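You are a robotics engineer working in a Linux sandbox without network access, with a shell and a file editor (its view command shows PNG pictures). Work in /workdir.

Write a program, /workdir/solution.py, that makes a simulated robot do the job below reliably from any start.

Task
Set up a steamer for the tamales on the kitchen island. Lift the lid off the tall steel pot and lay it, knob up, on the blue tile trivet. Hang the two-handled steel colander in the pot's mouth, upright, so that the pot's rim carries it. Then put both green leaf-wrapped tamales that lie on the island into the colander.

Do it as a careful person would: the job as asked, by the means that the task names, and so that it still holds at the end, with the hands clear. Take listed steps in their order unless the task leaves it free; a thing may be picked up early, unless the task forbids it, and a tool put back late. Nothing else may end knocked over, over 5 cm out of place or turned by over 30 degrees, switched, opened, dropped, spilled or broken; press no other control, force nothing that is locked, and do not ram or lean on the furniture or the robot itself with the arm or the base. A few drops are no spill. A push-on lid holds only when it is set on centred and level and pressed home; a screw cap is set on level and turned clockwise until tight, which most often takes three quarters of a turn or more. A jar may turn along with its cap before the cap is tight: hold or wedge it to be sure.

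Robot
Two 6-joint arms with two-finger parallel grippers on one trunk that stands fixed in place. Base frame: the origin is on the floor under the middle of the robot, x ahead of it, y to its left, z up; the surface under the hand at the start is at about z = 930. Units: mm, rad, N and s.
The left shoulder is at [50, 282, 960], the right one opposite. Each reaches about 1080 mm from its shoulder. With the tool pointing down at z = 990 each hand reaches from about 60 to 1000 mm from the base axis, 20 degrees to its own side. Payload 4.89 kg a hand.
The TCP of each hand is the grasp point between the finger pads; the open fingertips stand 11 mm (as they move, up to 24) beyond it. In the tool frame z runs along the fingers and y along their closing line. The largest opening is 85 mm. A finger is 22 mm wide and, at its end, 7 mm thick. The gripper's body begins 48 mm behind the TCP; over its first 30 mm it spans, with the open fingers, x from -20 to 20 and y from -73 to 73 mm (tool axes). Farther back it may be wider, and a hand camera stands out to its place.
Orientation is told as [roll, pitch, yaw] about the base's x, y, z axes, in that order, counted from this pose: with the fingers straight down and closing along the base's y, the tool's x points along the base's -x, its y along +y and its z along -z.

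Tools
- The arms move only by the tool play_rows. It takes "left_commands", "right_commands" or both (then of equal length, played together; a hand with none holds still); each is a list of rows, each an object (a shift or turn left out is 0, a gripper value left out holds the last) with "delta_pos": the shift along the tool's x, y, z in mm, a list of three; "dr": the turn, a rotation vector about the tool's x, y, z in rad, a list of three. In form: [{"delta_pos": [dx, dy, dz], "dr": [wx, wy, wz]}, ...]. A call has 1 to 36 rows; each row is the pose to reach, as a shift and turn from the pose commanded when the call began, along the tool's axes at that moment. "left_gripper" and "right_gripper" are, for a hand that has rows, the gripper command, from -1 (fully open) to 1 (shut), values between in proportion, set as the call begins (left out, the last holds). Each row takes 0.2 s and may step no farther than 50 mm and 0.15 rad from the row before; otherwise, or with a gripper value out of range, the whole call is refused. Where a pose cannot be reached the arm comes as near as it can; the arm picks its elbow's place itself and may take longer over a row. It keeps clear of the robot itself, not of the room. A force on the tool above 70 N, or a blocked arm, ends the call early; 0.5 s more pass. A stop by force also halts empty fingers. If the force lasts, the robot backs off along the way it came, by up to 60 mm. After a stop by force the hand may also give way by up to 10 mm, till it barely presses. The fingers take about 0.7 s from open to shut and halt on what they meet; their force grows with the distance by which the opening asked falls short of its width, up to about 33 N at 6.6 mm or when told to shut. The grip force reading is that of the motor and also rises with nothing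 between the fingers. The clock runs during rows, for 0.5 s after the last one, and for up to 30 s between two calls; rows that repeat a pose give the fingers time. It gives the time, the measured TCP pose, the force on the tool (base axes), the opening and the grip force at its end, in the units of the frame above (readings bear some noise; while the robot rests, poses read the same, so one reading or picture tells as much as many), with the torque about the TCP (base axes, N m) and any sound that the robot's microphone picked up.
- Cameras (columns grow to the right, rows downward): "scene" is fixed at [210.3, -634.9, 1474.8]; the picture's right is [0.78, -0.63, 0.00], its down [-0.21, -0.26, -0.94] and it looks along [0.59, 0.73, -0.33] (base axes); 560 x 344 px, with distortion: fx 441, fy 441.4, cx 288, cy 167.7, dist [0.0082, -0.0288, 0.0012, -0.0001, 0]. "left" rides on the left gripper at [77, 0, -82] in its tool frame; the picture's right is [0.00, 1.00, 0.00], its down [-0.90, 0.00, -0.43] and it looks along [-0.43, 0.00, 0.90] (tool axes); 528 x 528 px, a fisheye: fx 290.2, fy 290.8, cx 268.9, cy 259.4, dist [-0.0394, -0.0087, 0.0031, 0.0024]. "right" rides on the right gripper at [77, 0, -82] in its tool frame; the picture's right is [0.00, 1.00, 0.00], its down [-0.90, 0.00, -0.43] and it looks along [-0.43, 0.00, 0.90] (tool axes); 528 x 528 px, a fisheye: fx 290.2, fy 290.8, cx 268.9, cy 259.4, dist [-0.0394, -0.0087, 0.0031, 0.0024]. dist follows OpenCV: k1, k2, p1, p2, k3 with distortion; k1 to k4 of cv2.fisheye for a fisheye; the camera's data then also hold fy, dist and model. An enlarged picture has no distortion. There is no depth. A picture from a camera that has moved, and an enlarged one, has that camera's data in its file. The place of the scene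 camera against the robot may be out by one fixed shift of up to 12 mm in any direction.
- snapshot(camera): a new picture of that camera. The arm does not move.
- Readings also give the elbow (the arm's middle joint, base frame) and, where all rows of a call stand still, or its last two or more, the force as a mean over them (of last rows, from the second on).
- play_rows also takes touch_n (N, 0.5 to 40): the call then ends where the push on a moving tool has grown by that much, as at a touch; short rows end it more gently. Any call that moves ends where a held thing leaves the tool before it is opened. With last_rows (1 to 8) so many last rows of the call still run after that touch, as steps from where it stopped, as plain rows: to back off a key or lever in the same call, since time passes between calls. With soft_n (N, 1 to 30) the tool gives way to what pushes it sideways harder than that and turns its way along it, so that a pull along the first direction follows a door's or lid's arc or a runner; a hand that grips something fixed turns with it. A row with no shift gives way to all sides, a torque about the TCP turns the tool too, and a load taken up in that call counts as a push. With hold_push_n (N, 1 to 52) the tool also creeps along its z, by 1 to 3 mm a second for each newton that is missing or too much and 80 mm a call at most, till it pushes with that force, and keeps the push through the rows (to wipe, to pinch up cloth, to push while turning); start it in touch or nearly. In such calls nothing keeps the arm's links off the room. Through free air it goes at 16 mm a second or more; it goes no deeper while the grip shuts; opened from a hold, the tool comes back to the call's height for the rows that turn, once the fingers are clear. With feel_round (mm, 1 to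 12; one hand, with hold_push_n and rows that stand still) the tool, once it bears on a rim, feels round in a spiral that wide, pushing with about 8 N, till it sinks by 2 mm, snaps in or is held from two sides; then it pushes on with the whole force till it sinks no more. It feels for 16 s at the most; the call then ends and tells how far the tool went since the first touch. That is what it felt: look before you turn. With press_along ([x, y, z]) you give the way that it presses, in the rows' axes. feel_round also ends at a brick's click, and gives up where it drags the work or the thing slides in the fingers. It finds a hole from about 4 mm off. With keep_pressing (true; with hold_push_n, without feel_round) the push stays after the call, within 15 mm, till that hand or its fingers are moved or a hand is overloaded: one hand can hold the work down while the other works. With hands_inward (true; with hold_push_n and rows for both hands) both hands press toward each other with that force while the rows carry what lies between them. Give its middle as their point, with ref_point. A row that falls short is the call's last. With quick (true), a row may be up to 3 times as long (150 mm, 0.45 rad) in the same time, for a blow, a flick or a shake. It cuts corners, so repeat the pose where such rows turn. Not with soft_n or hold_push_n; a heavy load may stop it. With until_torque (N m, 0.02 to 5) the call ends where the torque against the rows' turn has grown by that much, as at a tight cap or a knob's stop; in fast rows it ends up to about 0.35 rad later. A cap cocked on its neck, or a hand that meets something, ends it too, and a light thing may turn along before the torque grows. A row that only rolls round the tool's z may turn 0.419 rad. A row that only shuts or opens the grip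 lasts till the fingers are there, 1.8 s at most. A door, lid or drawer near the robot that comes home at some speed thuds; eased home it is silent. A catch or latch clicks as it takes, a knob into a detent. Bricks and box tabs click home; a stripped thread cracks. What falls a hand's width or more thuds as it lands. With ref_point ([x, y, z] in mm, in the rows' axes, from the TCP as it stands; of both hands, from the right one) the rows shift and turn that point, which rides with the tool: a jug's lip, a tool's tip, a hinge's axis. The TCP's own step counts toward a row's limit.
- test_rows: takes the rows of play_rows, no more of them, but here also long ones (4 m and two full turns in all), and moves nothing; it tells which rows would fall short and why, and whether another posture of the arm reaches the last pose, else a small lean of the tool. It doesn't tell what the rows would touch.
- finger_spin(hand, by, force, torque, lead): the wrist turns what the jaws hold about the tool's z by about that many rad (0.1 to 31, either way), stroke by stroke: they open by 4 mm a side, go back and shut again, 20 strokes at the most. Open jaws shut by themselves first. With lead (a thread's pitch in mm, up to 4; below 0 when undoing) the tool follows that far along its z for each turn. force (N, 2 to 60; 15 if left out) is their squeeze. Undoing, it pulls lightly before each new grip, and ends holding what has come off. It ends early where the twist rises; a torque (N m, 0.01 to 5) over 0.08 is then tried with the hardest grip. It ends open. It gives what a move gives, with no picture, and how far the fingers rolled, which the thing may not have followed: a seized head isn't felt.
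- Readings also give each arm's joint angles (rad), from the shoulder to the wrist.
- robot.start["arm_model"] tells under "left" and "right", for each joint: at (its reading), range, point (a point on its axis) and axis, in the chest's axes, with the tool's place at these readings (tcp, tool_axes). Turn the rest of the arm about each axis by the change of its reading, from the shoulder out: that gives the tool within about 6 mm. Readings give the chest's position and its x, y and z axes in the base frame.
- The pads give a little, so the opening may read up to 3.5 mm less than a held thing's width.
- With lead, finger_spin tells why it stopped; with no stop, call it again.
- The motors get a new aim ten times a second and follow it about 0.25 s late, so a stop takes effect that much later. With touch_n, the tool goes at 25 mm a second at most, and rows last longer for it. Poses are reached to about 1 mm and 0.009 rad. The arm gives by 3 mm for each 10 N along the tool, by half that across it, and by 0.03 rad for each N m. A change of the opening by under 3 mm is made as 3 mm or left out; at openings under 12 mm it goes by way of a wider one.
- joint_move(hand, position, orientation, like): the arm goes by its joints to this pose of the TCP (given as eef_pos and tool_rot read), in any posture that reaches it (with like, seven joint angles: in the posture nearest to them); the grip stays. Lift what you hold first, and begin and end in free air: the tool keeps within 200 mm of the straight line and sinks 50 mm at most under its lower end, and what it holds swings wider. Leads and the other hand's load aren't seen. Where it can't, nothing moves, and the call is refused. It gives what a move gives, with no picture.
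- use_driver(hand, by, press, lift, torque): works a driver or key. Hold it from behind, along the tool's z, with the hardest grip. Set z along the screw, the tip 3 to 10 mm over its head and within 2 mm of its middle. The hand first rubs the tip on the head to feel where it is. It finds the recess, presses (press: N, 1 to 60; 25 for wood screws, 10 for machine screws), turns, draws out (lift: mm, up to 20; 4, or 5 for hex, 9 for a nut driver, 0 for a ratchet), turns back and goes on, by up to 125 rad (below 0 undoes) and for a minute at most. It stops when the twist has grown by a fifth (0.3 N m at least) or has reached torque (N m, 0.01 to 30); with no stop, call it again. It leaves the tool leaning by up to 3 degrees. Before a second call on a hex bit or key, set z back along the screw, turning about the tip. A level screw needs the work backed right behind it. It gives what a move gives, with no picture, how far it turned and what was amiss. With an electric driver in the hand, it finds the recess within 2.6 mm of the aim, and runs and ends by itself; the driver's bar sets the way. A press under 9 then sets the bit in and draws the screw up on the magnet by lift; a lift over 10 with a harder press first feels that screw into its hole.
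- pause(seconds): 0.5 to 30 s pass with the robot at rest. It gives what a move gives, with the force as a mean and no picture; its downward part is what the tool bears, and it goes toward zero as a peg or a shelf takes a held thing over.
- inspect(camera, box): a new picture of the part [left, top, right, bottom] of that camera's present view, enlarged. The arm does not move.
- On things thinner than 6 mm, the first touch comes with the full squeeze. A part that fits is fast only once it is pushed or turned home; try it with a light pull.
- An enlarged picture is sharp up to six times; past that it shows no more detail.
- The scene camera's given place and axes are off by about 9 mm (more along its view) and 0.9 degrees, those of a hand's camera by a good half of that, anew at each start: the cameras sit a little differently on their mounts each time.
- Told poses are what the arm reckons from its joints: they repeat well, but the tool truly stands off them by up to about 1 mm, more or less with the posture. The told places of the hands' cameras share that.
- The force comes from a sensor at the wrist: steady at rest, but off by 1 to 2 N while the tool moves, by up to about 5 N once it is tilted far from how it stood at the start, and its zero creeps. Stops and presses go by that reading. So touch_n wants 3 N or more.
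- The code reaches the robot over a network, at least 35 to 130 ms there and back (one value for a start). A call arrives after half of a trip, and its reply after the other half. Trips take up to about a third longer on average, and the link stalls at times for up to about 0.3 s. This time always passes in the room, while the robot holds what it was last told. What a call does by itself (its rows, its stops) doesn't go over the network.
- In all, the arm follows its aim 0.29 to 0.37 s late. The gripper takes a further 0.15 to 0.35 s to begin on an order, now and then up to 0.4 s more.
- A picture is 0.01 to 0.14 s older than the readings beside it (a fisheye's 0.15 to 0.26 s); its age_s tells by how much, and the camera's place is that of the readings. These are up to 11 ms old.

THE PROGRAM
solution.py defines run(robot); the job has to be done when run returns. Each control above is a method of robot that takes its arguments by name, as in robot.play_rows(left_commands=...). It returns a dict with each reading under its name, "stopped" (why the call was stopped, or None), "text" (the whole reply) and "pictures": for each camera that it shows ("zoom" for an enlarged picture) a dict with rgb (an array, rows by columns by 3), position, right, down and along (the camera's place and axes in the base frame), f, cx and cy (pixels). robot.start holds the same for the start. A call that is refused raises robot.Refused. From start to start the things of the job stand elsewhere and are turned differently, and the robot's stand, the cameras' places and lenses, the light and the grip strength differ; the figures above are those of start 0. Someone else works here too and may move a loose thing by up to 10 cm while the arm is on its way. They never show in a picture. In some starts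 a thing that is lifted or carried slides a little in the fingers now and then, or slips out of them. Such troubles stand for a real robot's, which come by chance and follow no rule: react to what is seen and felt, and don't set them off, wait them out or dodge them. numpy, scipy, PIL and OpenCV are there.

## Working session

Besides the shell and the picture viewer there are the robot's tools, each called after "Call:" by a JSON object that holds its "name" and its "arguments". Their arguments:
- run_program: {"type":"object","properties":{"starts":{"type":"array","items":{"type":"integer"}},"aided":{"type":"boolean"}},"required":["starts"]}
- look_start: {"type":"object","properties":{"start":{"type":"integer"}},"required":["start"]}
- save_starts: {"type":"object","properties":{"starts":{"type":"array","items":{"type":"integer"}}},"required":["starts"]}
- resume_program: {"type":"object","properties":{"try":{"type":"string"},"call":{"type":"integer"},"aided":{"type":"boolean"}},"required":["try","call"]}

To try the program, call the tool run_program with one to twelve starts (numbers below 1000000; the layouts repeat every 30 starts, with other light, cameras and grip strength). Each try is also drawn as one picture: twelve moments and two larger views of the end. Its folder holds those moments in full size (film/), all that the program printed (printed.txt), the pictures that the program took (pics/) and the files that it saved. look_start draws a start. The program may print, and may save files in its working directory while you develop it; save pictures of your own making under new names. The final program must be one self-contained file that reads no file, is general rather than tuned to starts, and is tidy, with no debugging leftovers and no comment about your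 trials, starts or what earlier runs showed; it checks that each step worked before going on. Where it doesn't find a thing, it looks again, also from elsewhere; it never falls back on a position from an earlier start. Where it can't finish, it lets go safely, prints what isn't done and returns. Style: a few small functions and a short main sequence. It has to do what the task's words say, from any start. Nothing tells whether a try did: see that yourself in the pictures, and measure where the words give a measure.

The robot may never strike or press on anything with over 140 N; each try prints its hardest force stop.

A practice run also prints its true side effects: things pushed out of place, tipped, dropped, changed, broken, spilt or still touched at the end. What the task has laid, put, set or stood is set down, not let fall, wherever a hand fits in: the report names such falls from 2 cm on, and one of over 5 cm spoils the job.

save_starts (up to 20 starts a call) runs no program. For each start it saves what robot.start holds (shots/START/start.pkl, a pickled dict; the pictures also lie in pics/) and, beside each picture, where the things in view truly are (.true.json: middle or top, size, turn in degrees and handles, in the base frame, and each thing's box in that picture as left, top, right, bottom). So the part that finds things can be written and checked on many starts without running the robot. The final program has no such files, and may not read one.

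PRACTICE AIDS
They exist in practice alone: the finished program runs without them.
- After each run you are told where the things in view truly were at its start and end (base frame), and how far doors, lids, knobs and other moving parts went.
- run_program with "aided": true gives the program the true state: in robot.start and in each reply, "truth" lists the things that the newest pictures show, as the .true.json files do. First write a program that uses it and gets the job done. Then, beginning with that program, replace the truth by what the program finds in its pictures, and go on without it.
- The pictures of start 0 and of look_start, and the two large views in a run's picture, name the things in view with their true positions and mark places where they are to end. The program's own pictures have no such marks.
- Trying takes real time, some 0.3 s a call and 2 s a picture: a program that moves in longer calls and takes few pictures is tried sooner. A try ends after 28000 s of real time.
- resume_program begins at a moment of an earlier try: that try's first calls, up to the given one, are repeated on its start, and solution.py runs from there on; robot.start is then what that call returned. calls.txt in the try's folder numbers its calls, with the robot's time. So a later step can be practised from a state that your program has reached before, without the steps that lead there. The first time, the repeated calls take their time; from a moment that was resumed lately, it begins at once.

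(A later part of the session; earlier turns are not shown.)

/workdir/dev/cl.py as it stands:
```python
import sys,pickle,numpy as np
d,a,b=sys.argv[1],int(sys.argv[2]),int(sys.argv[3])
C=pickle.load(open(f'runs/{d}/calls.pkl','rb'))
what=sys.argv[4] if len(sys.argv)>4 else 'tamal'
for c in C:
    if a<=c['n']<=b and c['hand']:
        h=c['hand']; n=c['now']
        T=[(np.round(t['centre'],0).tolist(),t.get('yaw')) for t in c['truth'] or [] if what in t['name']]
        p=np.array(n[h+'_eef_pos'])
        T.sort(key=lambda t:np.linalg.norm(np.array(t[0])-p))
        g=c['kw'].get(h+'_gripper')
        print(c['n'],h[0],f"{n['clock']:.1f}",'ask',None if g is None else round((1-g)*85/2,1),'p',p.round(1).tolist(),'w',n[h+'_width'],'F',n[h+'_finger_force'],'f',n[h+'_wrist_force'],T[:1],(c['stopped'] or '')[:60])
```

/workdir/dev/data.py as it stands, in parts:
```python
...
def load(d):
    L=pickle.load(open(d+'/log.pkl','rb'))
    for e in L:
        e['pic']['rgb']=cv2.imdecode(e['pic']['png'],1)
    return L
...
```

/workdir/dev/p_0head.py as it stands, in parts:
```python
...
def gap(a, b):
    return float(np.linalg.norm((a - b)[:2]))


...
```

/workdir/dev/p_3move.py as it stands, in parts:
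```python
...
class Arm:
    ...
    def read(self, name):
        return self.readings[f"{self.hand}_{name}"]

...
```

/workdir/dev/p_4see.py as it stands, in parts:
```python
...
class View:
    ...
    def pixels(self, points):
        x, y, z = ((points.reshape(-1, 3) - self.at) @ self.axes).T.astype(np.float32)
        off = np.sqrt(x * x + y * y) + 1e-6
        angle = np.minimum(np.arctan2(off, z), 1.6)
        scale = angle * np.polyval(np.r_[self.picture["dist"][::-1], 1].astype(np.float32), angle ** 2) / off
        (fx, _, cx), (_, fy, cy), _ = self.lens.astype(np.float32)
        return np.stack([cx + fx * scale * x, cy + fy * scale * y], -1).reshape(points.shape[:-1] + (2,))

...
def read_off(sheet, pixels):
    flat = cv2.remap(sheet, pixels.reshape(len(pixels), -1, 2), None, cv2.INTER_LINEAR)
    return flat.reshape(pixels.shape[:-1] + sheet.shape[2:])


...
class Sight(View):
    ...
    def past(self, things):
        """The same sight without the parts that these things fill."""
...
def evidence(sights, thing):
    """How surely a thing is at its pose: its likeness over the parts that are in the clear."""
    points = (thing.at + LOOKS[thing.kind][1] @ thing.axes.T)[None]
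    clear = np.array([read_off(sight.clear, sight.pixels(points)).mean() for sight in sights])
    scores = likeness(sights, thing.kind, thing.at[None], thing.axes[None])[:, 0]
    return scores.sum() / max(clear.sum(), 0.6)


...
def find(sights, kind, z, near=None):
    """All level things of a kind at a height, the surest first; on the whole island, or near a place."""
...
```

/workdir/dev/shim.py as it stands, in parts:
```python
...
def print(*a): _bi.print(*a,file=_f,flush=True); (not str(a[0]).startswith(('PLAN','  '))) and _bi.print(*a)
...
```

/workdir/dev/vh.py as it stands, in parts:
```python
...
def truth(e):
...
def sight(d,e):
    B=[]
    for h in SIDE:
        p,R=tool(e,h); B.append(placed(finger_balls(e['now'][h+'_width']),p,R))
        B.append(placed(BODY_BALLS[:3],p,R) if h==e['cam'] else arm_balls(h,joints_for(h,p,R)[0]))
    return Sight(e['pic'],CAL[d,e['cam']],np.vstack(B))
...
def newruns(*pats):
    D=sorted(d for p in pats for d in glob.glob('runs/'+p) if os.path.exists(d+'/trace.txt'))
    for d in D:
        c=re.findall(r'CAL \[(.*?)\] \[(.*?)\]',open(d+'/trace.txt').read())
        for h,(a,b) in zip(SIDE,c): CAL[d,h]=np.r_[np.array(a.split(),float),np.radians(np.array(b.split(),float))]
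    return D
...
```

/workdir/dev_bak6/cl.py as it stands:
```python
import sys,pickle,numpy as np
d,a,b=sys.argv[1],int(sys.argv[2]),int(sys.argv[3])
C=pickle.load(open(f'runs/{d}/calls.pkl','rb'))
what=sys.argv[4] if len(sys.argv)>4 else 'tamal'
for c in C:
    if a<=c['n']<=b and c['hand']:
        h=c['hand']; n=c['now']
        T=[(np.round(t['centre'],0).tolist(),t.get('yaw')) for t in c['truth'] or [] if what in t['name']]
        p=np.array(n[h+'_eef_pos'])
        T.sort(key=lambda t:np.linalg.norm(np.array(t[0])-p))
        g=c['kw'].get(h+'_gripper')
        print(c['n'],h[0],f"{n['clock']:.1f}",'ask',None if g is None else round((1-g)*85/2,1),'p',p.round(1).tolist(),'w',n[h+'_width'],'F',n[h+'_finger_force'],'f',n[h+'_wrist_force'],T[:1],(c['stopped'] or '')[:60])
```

```bash
cd /workdir; grep -v SURVEY runs/067_start70/trace.txt | cut -c1-170; echo; grep -v SURVEY runs/067_start79/trace.txt | cut -c1-170 | head -24
```

```text
  [6] CAL [-5.1  2.4 -4.3] [0.13 0.27 0.23]
  [12] CAL [ 1.5 -0.3 -3.2] [ 0.29 -0.02  0.49]
  [16] PLAN lid left 8.4 [805. 387. 994.]
  [19] CLOSE lid[920, 73, 1144] t0 e[-1, 1, 0]
  [22] CLOSE lid[920, 73, 1144] t0 e[-1, 1, 0]
  [25] CLOSE lid[920, 72, 1144] t0 e[-1, 0, 0]
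  [33] LOAD lid[807, 383, 1036] t0 e[1, 0, 11] -> trivet[808, 384, 938] t0 e[-2, 1, 0]
    [35] stop stopped in row 11 (left hand): the force on the tool changed by as much as was asked; the 
  [43] PLAN colander left 5.0 [ 815.   75. 1130.]
  [46] CLOSE colander[517, -37, 1055] t0 e[-1, 2, 0]
  [49] CLOSE colander[517, -38, 1055] t0 e[-1, 1, 0]
  [52] CLOSE colander[518, -37, 1055] t0 e[0, 2, 0]
    [56] stop stopped in row 10 (left hand): the held thing left the tool; the commanded pose is now the
The left arm did not get there: stopped in row 10 (left hand): the held thing left the tool; the commanded pose is now the measured one.
  [65] PLAN colander left 4.9 [ 822.  112. 1130.]
  [68] CLOSE colander[585, -3, 1055] t0 e[0, 2, 0]
  [71] CLOSE colander[585, -3, 1055] t0 e[0, 2, 0]
  [74] CLOSE colander[585, -4, 1055] t0 e[0, 1, 0]
  [82] LOAD colander[896, 77, 1264] t8 e[-1, 3, 4] -> pot[920, 76, 1102] t0 e[-1, 4, 0]
    [84] stop stopped in row 21 (left hand): the force on the tool changed by as much as was asked; the 
  [92] PLAN tamal left 3.5 [ 919.   77. 1083.]
  [96] CLOSE tamal[525, -312, 944] t0 e[0, 1, 0]
  [99] CLOSE tamal[526, -313, 944] t0 e[1, 0, 0]
  [102] CLOSE tamal[526, -313, 944] t0 e[1, 0, 0]
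  [112] LOAD tamal[865, 79, 1186] t1 e[-1, 0, 2] -> colander[923, 71, 1150] t0 e[2, 0, 0]
    [114] stop stopped in row 26 (left hand): the force on the tool changed by as much as was asked; the 
  [119] INSIDE True
  [125] PLAN tamal right -2.8 [ 916.   76. 1110.]
  [125] PLAN tamal right 7.0 [598.   2. 949.]
  [129] CLOSE tamal[1022, -282, 944] t0 e[0, 1, 0]
  [132] CLOSE tamal[1022, -283, 944] t0 e[0, 0, 0]
  [135] CLOSE tamal[1022, -282, 944] t0 e[0, 1, 0]
    [141] stop stopped in row 14 (right hand): the held thing left the tool; the commanded pose is now th
The right arm did not get there: stopped in row 14 (right hand): the held thing left the tool; the commanded pose is now the measured one.
  [151] PLAN tamal right -6.4 [ 919.   74. 1110.]
  [151] PLAN tamal right 9.6 [598.   2. 950.]
  [155] CLOSE tamal[880, -312, 944] t0 e[0, 0, 0]
  [158] CLOSE tamal[880, -312, 944] t0 e[0, 0, 0]
  [161] CLOSE tamal[881, -312, 944] t0 e[1, 0, 0]
    [166] stop stopped in row 4 (right hand): the held thing left the tool; the commanded pose is now the
The right arm did not get there: stopped in row 4 (right hand): the held thing left the tool; the commanded pose is now the measured one.
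  [176] PLAN tamal right -7.5 [ 920.   73. 1109.]
  [176] PLAN tamal right 9.5 [599.   1. 949.]
  [180] CLOSE tamal[870, -316, 944] t0 e[-1, 1, 0]
  [183] CLOSE tamal[870, -316, 944] t0 e[-1, 1, 0]
  [186] CLOSE tamal[871, -316, 944] t0 e[0, 1, 0]
  [196] LOAD tamal[601, 0, 994] t0 e[-1, 2, 2]
    [198] stop stopped in row 12 (right hand): the force on the tool changed by as much as was asked; the
  [207] PLAN tamal left 8.2 [ 921.   77. 1109.]
  [210] CLOSE tamal[597, 1, 944] t0 
  [213] CLOSE tamal[598, 1, 944] t0 
  [216] CLOSE tamal[601, -2, 944] t0 
    [222] stop stopped in row 4 (left hand): the held thing left the tool; the commanded pose is now the 
The left arm did not get there: stopped in row 4 (left hand): the held thing left the tool; the commanded pose is now the measured one.
  [228] INSIDE False
  [233] PLAN tamal left 7.0 [ 921.   76. 1109.]
  [236] CLOSE tamal[577, 5, 944] t0 
  [239] CLOSE tamal[577, 5, 944] t0 
  [242] CLOSE tamal[580, 1, 944] t0 
    [247] stop stopped in row 4 (left hand): the held thing left the tool; the commanded pose is now the 
The left arm did not get there: stopped in row 4 (left hand): the held thing left the tool; the commanded pose is now the measured one.
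  [253] INSIDE False
  [258] PLAN tamal right -6.4 [ 920.   73. 1109.]
  [261] CLOSE tamal[572, 1, 944] t0 e[-1, 2, 0]
  [264] CLOSE tamal[572, 0, 944] t0 e[-1, 1, 0]
  [267] CLOSE tamal[573, 0, 944] t0 e[0, 1, 0]
  [277] LOAD tamal[896, 49, 1188] t10 e[-3, -2, 20] -> colander[922, 71, 1150] t0 e[1, 0, 0]
    [279] stop stopped in row 16 (right hand): the force on the tool changed by as much as was asked; the
  [284] INSIDE True
  cpu 48

  [6] CAL [ 2.2 -3.4  4.9] [-0.28  0.18  0.26]
  [12] CAL [ 3.4 -1.4 -0.3] [ 0.05  0.2  -0.25]
  [16] PLAN lid left 8.1 [907. 371. 994.]
  [19] CLOSE lid[957, 83, 1144] t0 e[-1, 1, 0]
  [22] CLOSE lid[957, 83, 1144] t0 e[-1, 1, 0]
  [25] CLOSE lid[958, 83, 1144] t0 e[0, 1, 0]
  [33] LOAD lid[909, 367, 1037] t1 e[-1, 1, 1] -> trivet[910, 367, 938] t0 e[-4, -1, 0]
    [35] stop stopped in row 12 (left hand): the force on the tool changed by as much as was asked; the 
  [43] PLAN colander left 4.8 [ 852.   85. 1130.]
  [46] CLOSE colander[549, 35, 1055] t0 e[-1, 0, 0]
  [49] CLOSE colander[549, 35, 1055] t0 e[-1, 0, 0]
  [52] CLOSE colander[548, 35, 1055] t0 e[-2, 0, 0]
  [60] LOAD colander[938, 85, 1257] t9 e[5, 0, -2] -> pot[957, 82, 1102] t0 e[-1, 0, 0]
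    [62] stop stopped in row 21 (left hand): the force on the tool changed by as much as was asked; the 
  [70] PLAN colander left -7.7 [ 895.  170. 1131.]
  [70] PLAN colander left -7.2 [ 672.   81. 1036.]
  [73] CLOSE colander[958, 84, 1150] t7 e[0, 2, 0]
  [76] CLOSE colander[959, 86, 1150] t7 e[1, 4, 0]
  [79] CLOSE colander[961, 88, 1150] t7 e[3, 6, 0]
  [88] LOAD colander[604, -2, 1105] t2 e[2, 0, 1]
    [90] stop stopped in row 11 (left hand): the force on the tool changed by as much as was asked; the 
  [98] PLAN colander left 4.9 [ 851.   87. 1130.]
  [101] CLOSE colander[595, 1, 1055] t0 e[-2, 0, 0]
  [104] CLOSE colander[595, 1, 1055] t0 e[-2, 0, 0]
```

View /workdir/runs/067_start60/film.png

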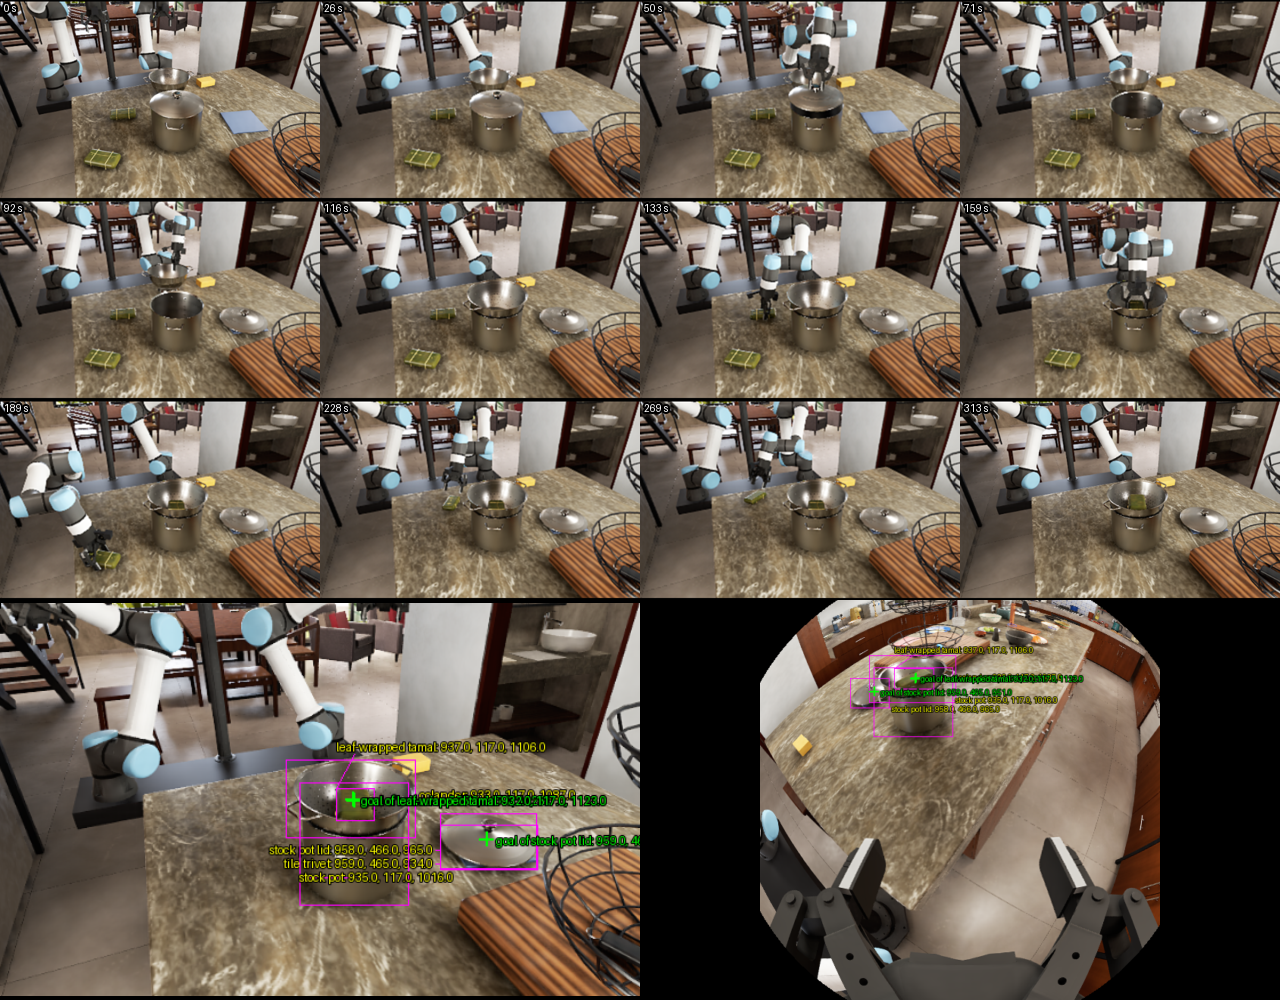

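```bash
cd /workdir; cp -r dev dev_bak8
```

```text
(no output)
```

Call:
{"name": "run_program", "arguments": {"starts": [90,91,93,95,97,98,100,101,103,104,107,108], "aided": true}}

```text
start 90: the program ran to its end; ended at 302 s after 174 calls; force stops 0; side effects: none; picture: runs/068_start90/film.png
truly, at the start (base frame, mm): stock pot lid middle [935.0, 117.0, 1123.0], turned 151.0 degrees; tile trivet middle [959.0, 465.0, 934.0], turned -104.0 degrees; colander middle [567.0, 242.0, 992.0], turned -93.0 degrees; stock pot middle [935.0, 117.0, 1016.0], turned 151.0 degrees; leaf-wrapped tamal middle [688.0, -66.0, 944.0], turned -102.0 degrees; leaf-wrapped tamal middle [963.0, -205.0, 944.0], turned 55.0 degrees
truly, at the end (base frame, mm): stock pot lid middle [957.0, 464.0, 965.0], turned 149.0 degrees; tile trivet middle [959.0, 465.0, 934.0], turned -104.0 degrees; colander middle [936.0, 117.0, 1087.0], turned -68.0 degrees; stock pot middle [936.0, 118.0, 1016.0], turned 150.0 degrees; leaf-wrapped tamal middle [935.0, 117.0, 1079.0], turned -22.0 degrees; leaf-wrapped tamal middle [932.0, 118.0, 1107.0], turned 158.0 degrees
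The colander is not where it was.

start 91: the program ran to its end; ended at 341 s after 178 calls; force stops 0; side effects: none; picture: runs/068_start91/film.png
truly, at the start (base frame, mm): stock pot lid middle [909.0, 67.0, 1123.0], turned -100.0 degrees; tile trivet middle [803.0, 373.0, 934.0], turned 147.0 degrees; colander middle [551.0, 80.0, 992.0], turned 84.0 degrees; stock pot middle [909.0, 67.0, 1016.0], turned -100.0 degrees; leaf-wrapped tamal middle [768.0, -266.0, 944.0], turned 102.0 degrees; leaf-wrapped tamal middle [1014.0, -179.0, 944.0], turned -174.0 degrees
truly, at the end (base frame, mm): stock pot lid middle [800.0, 375.0, 965.0], turned -38.0 degrees; tile trivet middle [803.0, 373.0, 934.0], turned 147.0 degrees; colander middle [903.0, 66.0, 1088.0], turned 111.0 degrees; stock pot middle [908.0, 67.0, 1016.0], turned -100.0 degrees; leaf-wrapped tamal middle [907.0, 69.0, 1079.0], turned 142.0 degrees; leaf-wrapped tamal middle [905.0, 73.0, 1107.0], turned 143.0 degrees
The colander is not where it was.

start 93: the program ran to its end; ended at 239 s after 134 calls; force stops 0; side effects: none; picture: runs/068_start93/film.png
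truly, at the start (base frame, mm): stock pot lid middle [889.0, 80.0, 1123.0], turned 86.0 degrees; tile trivet middle [889.0, 361.0, 934.0], turned -23.0 degrees; colander middle [487.0, 78.0, 992.0], turned -70.0 degrees; stock pot middle [889.0, 80.0, 1016.0], turned 86.0 degrees; leaf-wrapped tamal middle [473.0, -198.0, 944.0], turned -166.0 degrees; leaf-wrapped tamal middle [808.0, -157.0, 944.0], turned -87.0 degrees
truly, at the end (base frame, mm): stock pot lid middle [889.0, 361.0, 965.0], turned 127.0 degrees; tile trivet middle [889.0, 361.0, 934.0], turned -24.0 degrees; colander middle [889.0, 80.0, 1087.0], turned -112.0 degrees; stock pot middle [889.0, 80.0, 1016.0], turned 86.0 degrees; leaf-wrapped tamal middle [891.0, 80.0, 1079.0], turned -42.0 degrees; leaf-wrapped tamal middle [888.0, 77.0, 1107.0], turned -138.0 degrees

start 95: the program ran to its end; ended at 245 s after 136 calls; force stops 0; side effects: none; picture: runs/068_start95/film.png
truly, at the start (base frame, mm): stock pot lid middle [778.0, 0.0, 1123.0], turned -1.0 degrees; tile trivet middle [837.0, 351.0, 934.0], turned -122.0 degrees; colander middle [480.0, 20.0, 992.0], turned 90.0 degrees; stock pot middle [778.0, 0.0, 1016.0], turned -1.0 degrees; leaf-wrapped tamal middle [485.0, -302.0, 944.0], turned -72.0 degrees; leaf-wrapped tamal middle [710.0, -251.0, 944.0], turned -17.0 degrees; block of cheese middle [450.0, 320.0, 950.0]
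truly, at the end (base frame, mm): stock pot lid middle [833.0, 353.0, 965.0], turned 42.0 degrees; tile trivet middle [837.0, 351.0, 934.0], turned -122.0 degrees; colander middle [777.0, 3.0, 1087.0], turned 109.0 degrees; stock pot middle [777.0, 0.0, 1016.0], turned -1.0 degrees; leaf-wrapped tamal middle [779.0, 0.0, 1079.0], turned -36.0 degrees; leaf-wrapped tamal middle [781.0, 1.0, 1107.0], turned 8.0 degrees

start 97: the program ran to its end; ended at 301 s after 163 calls; force stops 0; side effects: none; picture: runs/068_start97/film.png
truly, at the start (base frame, mm): stock pot lid middle [799.0, 100.0, 1123.0], turned 90.0 degrees; tile trivet middle [918.0, 402.0, 934.0], turned -162.0 degrees; colander middle [501.0, 153.0, 992.0], turned 95.0 degrees; stock pot middle [799.0, 100.0, 1016.0], turned 90.0 degrees; leaf-wrapped tamal middle [437.0, -180.0, 944.0], turned 68.0 degrees; leaf-wrapped tamal middle [995.0, 18.0, 944.0], turned 45.0 degrees
truly, at the end (base frame, mm): stock pot lid middle [917.0, 403.0, 965.0], turned 131.0 degrees; tile trivet middle [918.0, 402.0, 934.0], turned -162.0 degrees; colander middle [796.0, 98.0, 1087.0], turned 59.0 degrees; stock pot middle [799.0, 100.0, 1016.0], turned 90.0 degrees; leaf-wrapped tamal middle [800.0, 97.0, 1078.0], turned 132.0 degrees; leaf-wrapped tamal middle [799.0, 98.0, 1106.0], turned 148.0 degrees

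start 98: the program ran to its end; ended at 312 s after 165 calls; force stops 0; side effects: none; picture: runs/068_start98/film.png
truly, at the start (base frame, mm): stock pot lid middle [885.0, -6.0, 1123.0], turned 10.0 degrees; tile trivet middle [699.0, 318.0, 934.0], turned 4.0 degrees; colander middle [488.0, -37.0, 992.0], turned -88.0 degrees; stock pot middle [885.0, -6.0, 1016.0], turned 10.0 degrees; leaf-wrapped tamal middle [748.0, -312.0, 944.0], turned -96.0 degrees; leaf-wrapped tamal middle [1038.0, -225.0, 944.0], turned 154.0 degrees; block of cheese middle [530.0, 286.0, 950.0]
truly, at the end (base frame, mm): stock pot lid middle [698.0, 319.0, 965.0], turned 53.0 degrees; tile trivet middle [699.0, 318.0, 934.0], turned 4.0 degrees; colander middle [886.0, -6.0, 1087.0], turned -109.0 degrees; stock pot middle [885.0, -6.0, 1016.0], turned 10.0 degrees; leaf-wrapped tamal middle [889.0, -8.0, 1080.0], turned -145.0 degrees; leaf-wrapped tamal middle [884.0, -3.0, 1107.0], turned -12.0 degrees

start 100: the program ran to its end; ended at 334 s after 190 calls; force stops 0; side effects: none; picture: runs/068_start100/film.png
truly, at the start (base frame, mm): stock pot lid middle [921.0, 72.0, 1123.0], turned -94.0 degrees; tile trivet middle [810.0, 383.0, 934.0], turned -78.0 degrees; colander middle [518.0, -39.0, 992.0], turned 86.0 degrees; stock pot middle [921.0, 72.0, 1016.0], turned -94.0 degrees; leaf-wrapped tamal middle [525.0, -313.0, 944.0], turned 161.0 degrees; leaf-wrapped tamal middle [1022.0, -283.0, 944.0], turned 0.0 degrees; block of cheese middle [530.0, 243.0, 950.0]
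truly, at the end (base frame, mm): stock pot lid middle [807.0, 381.0, 965.0], turned -118.0 degrees; tile trivet middle [810.0, 383.0, 934.0], turned -78.0 degrees; colander middle [921.0, 71.0, 1087.0], turned 68.0 degrees; stock pot middle [921.0, 72.0, 1016.0], turned -94.0 degrees; leaf-wrapped tamal middle [913.0, 71.0, 1079.0], turned -173.0 degrees; leaf-wrapped tamal middle [924.0, 67.0, 1105.0], turned 142.0 degrees
The right arm did not get there: stopped in row 35 (right hand): the held thing left the tool; the commanded pose is now the measured one.
The tamal is not in the left hand.

start 101: the program ran to its end; ended at 240 s after 149 calls; force stops 0; side effects: none; picture: runs/068_start101/film.png
truly, at the start (base frame, mm): stock pot lid middle [824.0, -79.0, 1123.0], turned 179.0 degrees; tile trivet middle [644.0, 314.0, 934.0], turned -176.0 degrees; colander middle [504.0, -94.0, 992.0], turned -3.0 degrees; stock pot middle [824.0, -79.0, 1016.0], turned 179.0 degrees; leaf-wrapped tamal middle [431.0, -336.0, 944.0], turned -171.0 degrees; leaf-wrapped tamal middle [828.0, -355.0, 944.0], turned -126.0 degrees; block of cheese middle [433.0, 220.0, 950.0]
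truly, at the end (base frame, mm): stock pot lid middle [644.0, 315.0, 965.0], turned -129.0 degrees; tile trivet middle [644.0, 314.0, 934.0], turned -176.0 degrees; colander middle [822.0, -78.0, 1087.0], turned -59.0 degrees; stock pot middle [824.0, -79.0, 1016.0], turned 178.0 degrees; leaf-wrapped tamal middle [823.0, -78.0, 1107.0], turned -146.0 degrees; leaf-wrapped tamal middle [825.0, -75.0, 1079.0], turned -131.0 degrees
The tamal is not where it was.

start 103: the program ran to its end; ended at 450 s after 231 calls; force stops 0; side effects: none; picture: runs/068_start103/film.png
truly, at the start (base frame, mm): stock pot lid middle [850.0, 158.0, 1123.0], turned 178.0 degrees; tile trivet middle [837.0, 445.0, 934.0], turned 133.0 degrees; colander middle [513.0, 209.0, 992.0], turned 90.0 degrees; stock pot middle [850.0, 158.0, 1016.0], turned 178.0 degrees; leaf-wrapped tamal middle [552.0, -155.0, 944.0], turned 2.0 degrees; leaf-wrapped tamal middle [740.0, -188.0, 944.0], turned 12.0 degrees
truly, at the end (base frame, mm): stock pot lid middle [835.0, 446.0, 965.0], turned -143.0 degrees; tile trivet middle [837.0, 445.0, 934.0], turned 133.0 degrees; colander middle [850.0, 158.0, 1087.0], turned 48.0 degrees; stock pot middle [850.0, 158.0, 1016.0], turned 178.0 degrees; leaf-wrapped tamal middle [850.0, 158.0, 1079.0], turned 7.0 degrees; leaf-wrapped tamal middle [657.0, -174.0, 964.0], turned -5.0 degrees
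The left arm did not get there: stopped in row 10 (left hand): the held thing left the tool; the commanded pose is now the measured one.
The tamal is not where it was.
The tamal is not where it was.
The right arm did not get there: stopped in row 14 (right hand): the force on the tool changed by as much as was asked; the commanded pose now lies on the row's line, as far along as the tool got.
The left arm did not get there: stopped in row 13 (left hand): the force on the tool changed by as much as was asked; the commanded pose now lies on the row's line, as far along as the tool got.
The tamal is not where it was.
The tamal is not where it was.
Not done: put a tamal into the colander

start 104: the program ran to its end; ended at 273 s after 144 calls; force stops 0; side effects: none; picture: runs/068_start104/film.png
truly, at the start (base frame, mm): stock pot lid middle [906.0, 41.0, 1123.0], turned 175.0 degrees; tile trivet middle [827.0, 385.0, 934.0], turned 51.0 degrees; colander middle [511.0, 20.0, 992.0], turned 90.0 degrees; stock pot middle [906.0, 41.0, 1016.0], turned 175.0 degrees; leaf-wrapped tamal middle [646.0, -232.0, 944.0], turned 139.0 degrees; leaf-wrapped tamal middle [1018.0, -167.0, 944.0], turned -57.0 degrees; block of cheese middle [481.0, 320.0, 950.0]
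truly, at the end (base frame, mm): stock pot lid middle [824.0, 381.0, 965.0], turned 152.0 degrees; tile trivet middle [827.0, 385.0, 934.0], turned 51.0 degrees; colander middle [905.0, 40.0, 1087.0], turned 42.0 degrees; stock pot middle [906.0, 41.0, 1016.0], turned 175.0 degrees; leaf-wrapped tamal middle [899.0, 42.0, 1079.0], turned 142.0 degrees; leaf-wrapped tamal middle [903.0, 39.0, 1107.0], turned 8.0 degrees

start 107: the program ran to its end; ended at 239 s after 134 calls; force stops 0; side effects: none; picture: runs/068_start107/film.png
truly, at the start (base frame, mm): stock pot lid middle [957.0, 163.0, 1123.0], turned -166.0 degrees; tile trivet middle [845.0, 418.0, 934.0], turned 100.0 degrees; colander middle [501.0, 172.0, 992.0], turned 117.0 degrees; stock pot middle [957.0, 163.0, 1016.0], turned -166.0 degrees; leaf-wrapped tamal middle [553.0, -169.0, 944.0], turned -8.0 degrees; leaf-wrapped tamal middle [682.0, -273.0, 944.0], turned -81.0 degrees; block of cheese middle [530.0, 457.0, 950.0]
truly, at the end (base frame, mm): stock pot lid middle [842.0, 418.0, 965.0], turned 174.0 degrees; tile trivet middle [845.0, 418.0, 934.0], turned 100.0 degrees; colander middle [953.0, 162.0, 1087.0], turned 70.0 degrees; stock pot middle [956.0, 163.0, 1016.0], turned -166.0 degrees; leaf-wrapped tamal middle [957.0, 163.0, 1079.0], turned 5.0 degrees; leaf-wrapped tamal middle [957.0, 170.0, 1107.0], turned -22.0 degrees

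start 108: the program ran to its end; ended at 306 s after 163 calls; force stops 0; side effects: none; picture: runs/068_start108/film.png
truly, at the start (base frame, mm): stock pot lid middle [934.0, 32.0, 1123.0], turned -91.0 degrees; tile trivet middle [953.0, 369.0, 934.0], turned -116.0 degrees; colander middle [586.0, 48.0, 992.0], turned 145.0 degrees; stock pot middle [934.0, 32.0, 1016.0], turned -91.0 degrees; leaf-wrapped tamal middle [706.0, -235.0, 944.0], turned 173.0 degrees; leaf-wrapped tamal middle [913.0, -312.0, 944.0], turned 95.0 degrees
truly, at the end (base frame, mm): stock pot lid middle [953.0, 369.0, 965.0], turned -101.0 degrees; tile trivet middle [953.0, 369.0, 934.0], turned -116.0 degrees; colander middle [939.0, 30.0, 1087.0], turned 104.0 degrees; stock pot middle [935.0, 34.0, 1016.0], turned -92.0 degrees; leaf-wrapped tamal middle [934.0, 34.0, 1079.0], turned 172.0 degrees; leaf-wrapped tamal middle [932.0, 35.0, 1107.0], turned 143.0 degrees
```

```bash
cd /workdir; sed -e 's/| lid.*block[^|]*//' -e 's/colander\[[^|]*//' runs/068_start103/trace.txt | cut -c1-200 | tail -52 | head -34; python3 dev/cl.py 068_start103 112 128 | cut -c1-200
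```

```text
    [64] stop stopped in row 24 (left hand): the force on the tool changed by as much as was asked; the 
  [72] SURVEY True in=0 | tamal[553, -157, 944] t0 e[1, -2, 0] 0.62 | tamal[738, -185, 944] t0 e[-2, 3, 0] 0.53
  [72] PLAN tamal left 11.1 [ 851.  159. 1083.]
  [76] CLOSE tamal[554, -155, 944] t0 e[2, 0, 0]
  [79] CLOSE tamal[554, -155, 944] t0 e[2, 0, 0]
  [82] CLOSE tamal[554, -156, 944] t0 e[2, -1, 0]
  [92] LOAD tamal[852, 159, 1189] t0 e[2, 0, 1] -> 
    [94] stop stopped in row 23 (left hand): the force on the tool changed by as much as was asked; the 
  [99] INSIDE True
  [105] SURVEY True in=1 | tamal[738, -185, 944] t0 e[-2, 3, 0] 0.53
  [105] PLAN tamal left 11.4 [ 851.  158. 1109.]
  [109] CLOSE tamal[742, -188, 944] t0 e[2, 0, 0]
  [112] CLOSE tamal[742, -188, 944] t0 e[2, 0, 0]
  [115] CLOSE tamal[742, -188, 944] t0 e[2, 0, 0]
    [121] stop stopped in row 10 (left hand): the held thing left the tool; the commanded pose is now the
The left arm did not get there: stopped in row 10 (left hand): the held thing left the tool; the commanded pose is now the measured one.
  [127] INSIDE False
  [133] SURVEY True in=1 | tamal[656, -180, 944] t0 e[-1, -7, -20] 0.38
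  [133] PLAN tamal left 10.9 [ 851.  159. 1109.]
The tamal is not where it was.
  [143] INSIDE False
  [149] SURVEY True in=1 | tamal[671, -159, 944] t0 e[14, 14, -20] 0.22
  [149] PLAN tamal right -5.1 [ 849.  157. 1110.]
  [149] PLAN tamal right 10.2 [603.  -2. 950.]
  [152] CLOSE tamal[669, -163, 944] t0 e[12, 10, -20]
The tamal is not where it was.
  [164] SURVEY True in=1 | tamal[655, -180, 944] t0 e[-2, -7, -20] 0.41
  [164] PLAN tamal right -4.7 [ 849.  157. 1110.]
  [164] PLAN tamal right 9.9 [600.  -0. 948.]
  [167] CLOSE tamal[656, -189, 944] t0 e[-1, -16, -20]
  [170] CLOSE tamal[657, -182, 944] t0 e[0, -9, -20]
    [171] stop stopped in row 14 (right hand): the force on the tool changed by as much as was asked; the
The right arm did not get there: stopped in row 14 (right hand): the force on the tool changed by as much as was asked; the commanded pose now lies on the row's line, as far along as the tool got.
  [180] SURVEY True in=1 | tamal[657, -182, 944] t0 e[0, -9, -20] 0.36
113 l 223.2 ask None p [740.5, -187.9, 949.0] w 85.0 F 0.1 f [-0.4, -0.5, -0.6] [([740.0, -188.0, 944.0], 12.0)] 
116 l 225.6 ask 85.0 p [740.5, -187.9, 943.8] w 85.0 F 0.0 f [-0.2, -0.6, -0.4] [([740.0, -188.0, 944.0], 12.0)] 
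117 l 230.1 ask 61.5 p [740.3, -188.0, 951.4] w 64.8 F 17.0 f [0.2, -0.4, -3.1] [([741.0, -188.0, 946.0], 8.0)] 
118 l 231.6 ask 61.5 p [740.3, -188.0, 951.4] w 64.8 F 16.9 f [0.2, -0.4, -2.7] [([741.0, -188.0, 946.0], 8.0)] 
119 l 232.5 ask None p [740.3, -188.0, 951.4] w 64.8 F 17.3 f [0.0, -0.1, -2.7] [([741.0, -188.0, 946.0], 8.0)] 
120 l 234.0 ask None p [730.5, -187.8, 978.9] w 64.8 F 17.5 f [0.2, -1.1, -2.2] [([731.0, -188.0, 974.0], 9.0)] 
121 l 236.8 ask None p [648.1, -118.0, 1202.7] w 61.9 F 0.0 f [-0.1, -0.6, -0.7] [([657.0, -173.0, 964.0], -5.0)] stopped in row 10 (left hand): the held thing left the tool;
123 l 240.2 ask 80.0 p [648.3, -118.0, 1202.6] w 80.1 F 0.1 f [-0.3, -0.9, -0.9] [([657.0, -173.0, 964.0], -5.0)] 
124 l 241.1 ask None p [648.3, -118.0, 1202.6] w 80.1 F 0.1 f [0.2, -0.7, -0.7] [([657.0, -173.0, 964.0], -5.0)] 
125 l 243.0 ask None p [627.9, -120.2, 1258.9] w 80.1 F 0.1 f [-0.1, -0.2, -0.4] [([657.0, -173.0, 964.0], -5.0)] 
128 l 252.4 ask 85.0 p [521.3, 357.8, 1397.2] w 85.0 F 0.2 f [-1.1, -1.5, -0.8] [([850.0, 158.0, 1079.0], 7.0)] 
```

View /workdir/runs/068_start103/film.png

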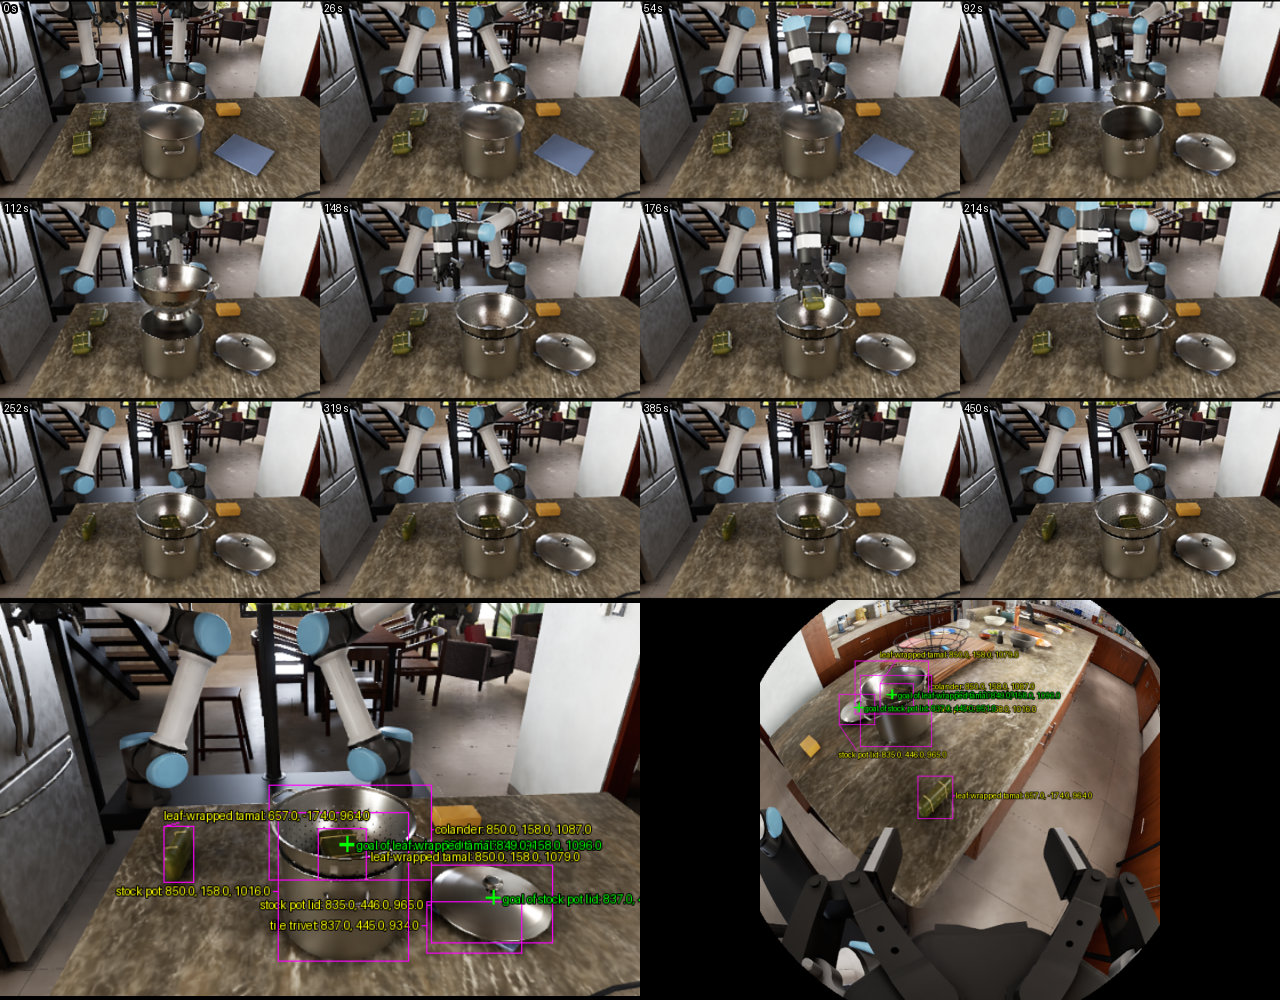

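```bash
cd /workdir; cat dev/vh.py | head -60; cat dev/ed.py
```

```text
import sys,time,os; sys.path.insert(0,'dev')
from data import *
DEBUG={}
exec(''.join(open('dev/'+f).read() for f in ['p_0head.py','p_1arm.py','p_2plan.py','p_4see.py']))
np.set_printoptions(precision=2,suppress=True,linewidth=200)
RUNS=sorted(glob.glob('runs/008_start*')+glob.glob('runs/009_start1?')+glob.glob('runs/011_start4?'))
def truth(e):
    W={};n=0
    for t in e['truth']:
        k={'stock pot':('pot',86),'stock pot lid':('lid',21),'colander':('colander',62.5),'tile trivet':('trivet',4),'leaf-wrapped tamal':('tamal',0),'block of cheese':('block',0)}.get(t['name'])
        if not k: continue
        name=k[0]
        if name=='tamal': name+=str(n); n+=1
        W[name]=Thing(k[0],np.array(t['centre'],float)+k[1]*UP,euler('Z',np.radians(t.get('yaw',0))))
    return W
def tool(e,h): return np.array(e['now'][h+'_eef_pos']),Rotation.from_euler('xyz',e['now'][h+'_tool_rot']).as_matrix()@DOWN
CAL=pickle.load(open('dev/cal.pkl','rb'))
def sight(d,e):
    B=[]
    for h in SIDE:
        p,R=tool(e,h); B.append(placed(finger_balls(e['now'][h+'_width']),p,R))
        B.append(placed(BODY_BALLS[:3],p,R) if h==e['cam'] else arm_balls(h,joints_for(h,p,R)[0]))
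    return Sight(e['pic'],CAL[d,e['cam']],np.vstack(B))
import re
def newruns(*pats):
    D=sorted(d for p in pats for d in glob.glob('runs/'+p) if os.path.exists(d+'/trace.txt'))
    for d in D:
        c=re.findall(r'CAL \[(.*?)\] \[(.*?)\]',open(d+'/trace.txt').read())
        for h,(a,b) in zip(SIDE,c): CAL[d,h]=np.r_[np.array(a.split(),float),np.radians(np.array(b.split(),float))]
    return D
def draw(s,things,im=None):
    im=s.picture['rgb'].copy() if im is None else im
    for t,c in things:
        for u,v in s.pixels(t.at+LOOKS[t.kind][1].mean(1)@t.axes.T): cv2.circle(im,(round(u),round(v)),1,c,-1)
    return im
def sub(f,a,b):
    f='dev/'+f; s=open(f).read(); assert s.count(a)==1,(f,a,s.count(a)); open(f,'w').write(s.replace(a,b))
def between(f,start,end,new):
    f='dev/'+f; s=open(f).read(); i=s.index(start); j=s.index(end,i); open(f,'w').write(s[:i]+new+s[j:])
head,arm,plan,move,see,job='p_0head.py p_1arm.py p_2plan.py p_3move.py p_4see.py p_5job.py'.split()
```

```bash
cd /workdir; cat > dev/e1.py <<'E'
exec(open('dev/vh.py').read())
from multiprocessing import Pool
def one(d):
    L=load(d) if False else pickle.load(open(d+'/log.pkl','rb'))
    for e in L: e['pic']['rgb']=cv2.imdecode(e['pic']['png'],1) if e['tag']=='survey' else None
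    S=[e for e in L if e['tag']=='survey']
    out=[]
    for a,b in zip(S,S[1:]):
        if a['cam']=='left' and b['cam']=='right' and b['n']-a['n']==2:
            ss=[sight(d,a),sight(d,b)]
            T={**truth(a)}
            covers=[t for t in T.values() if t.kind in('pot','lid','colander')]
            ss=[s.past(covers) for s in ss]
            tam=[t for e in (a,b) for t in truth(e).values() if t.kind=='tamal' and t.at[2]<1000]
            tam=[t for k,t in enumerate(tam) if all(gap(t.at,u.at)>20 for u in tam[:k])]
            for t in tam:
                r=[]
                for z in (944,965):
                    f=find(ss,'tamal',z,t.at); f=[x for x in f if gap(x.at,t.at)<70]
                    r.append((evidence(ss,f[0]),gap(f[0].at,t.at)) if f else (0,0))
                clear=[read_off(s.clear,s.pixels(t.at[None,None]))[0,0] for s in ss]
                out.append((d,a['n'],t.at,r,sum(clear)))
    return out
D=newruns('068*','067_start6*')
with Pool(2) as P: R=sum(P.map(one,D),[])
pickle.dump(R,open('dev/e1.pkl','wb'))
for d,n,at,r,c in R:
    if at[2]>950 or r[1][0]-r[0][0]>0.03: print(d,n,at,np.round(r,2).tolist(),c)
x=np.array([r[1][0]-r[0][0] for d,n,at,r,c in R if at[2]<950]); print(len(x),np.percentile(x,[0,10,50,90,99,100]))
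E
time python3 dev/e1.py
```

```text
runs/068_start103 131 [ 657. -173.  964.] [[0.38, 6.88], [0.47, 5.66]] 2.0
runs/068_start103 147 [ 657. -173.  964.] [[0.37, 5.98], [0.48, 5.78]] 2.0
runs/068_start103 162 [ 657. -173.  964.] [[0.41, 7.09], [0.5, 7.32]] 2.0
runs/068_start103 178 [ 657. -173.  964.] [[0.39, 5.87], [0.49, 5.85]] 2.0
runs/068_start103 198 [ 657. -174.  964.] [[0.37, 4.33], [0.47, 6.97]] 2.0
runs/068_start103 213 [ 657. -174.  964.] [[0.37, 2.9], [0.45, 5.61]] 2.0
runs/068_start103 229 [ 657. -174.  964.] [[0.37, 2.85], [0.48, 5.05]] 2.0
runs/068_start98 14 [1038. -225.  944.] [[0.64, 4.9], [0.73, 18.0]] 1.0
runs/068_start98 41 [1038. -225.  944.] [[0.64, 2.61], [0.73, 17.43]] 1.0
runs/068_start98 68 [1038. -225.  944.] [[0.62, 3.49], [0.7, 17.79]] 1.0
runs/068_start98 99 [1038. -225.  944.] [[0.63, 3.75], [0.71, 17.78]] 1.0
146 [-0.32 -0.23 -0.16 -0.05  0.08  0.09]
real	0m26.522s
user	0m50.117s
sys	0m0.509s
```

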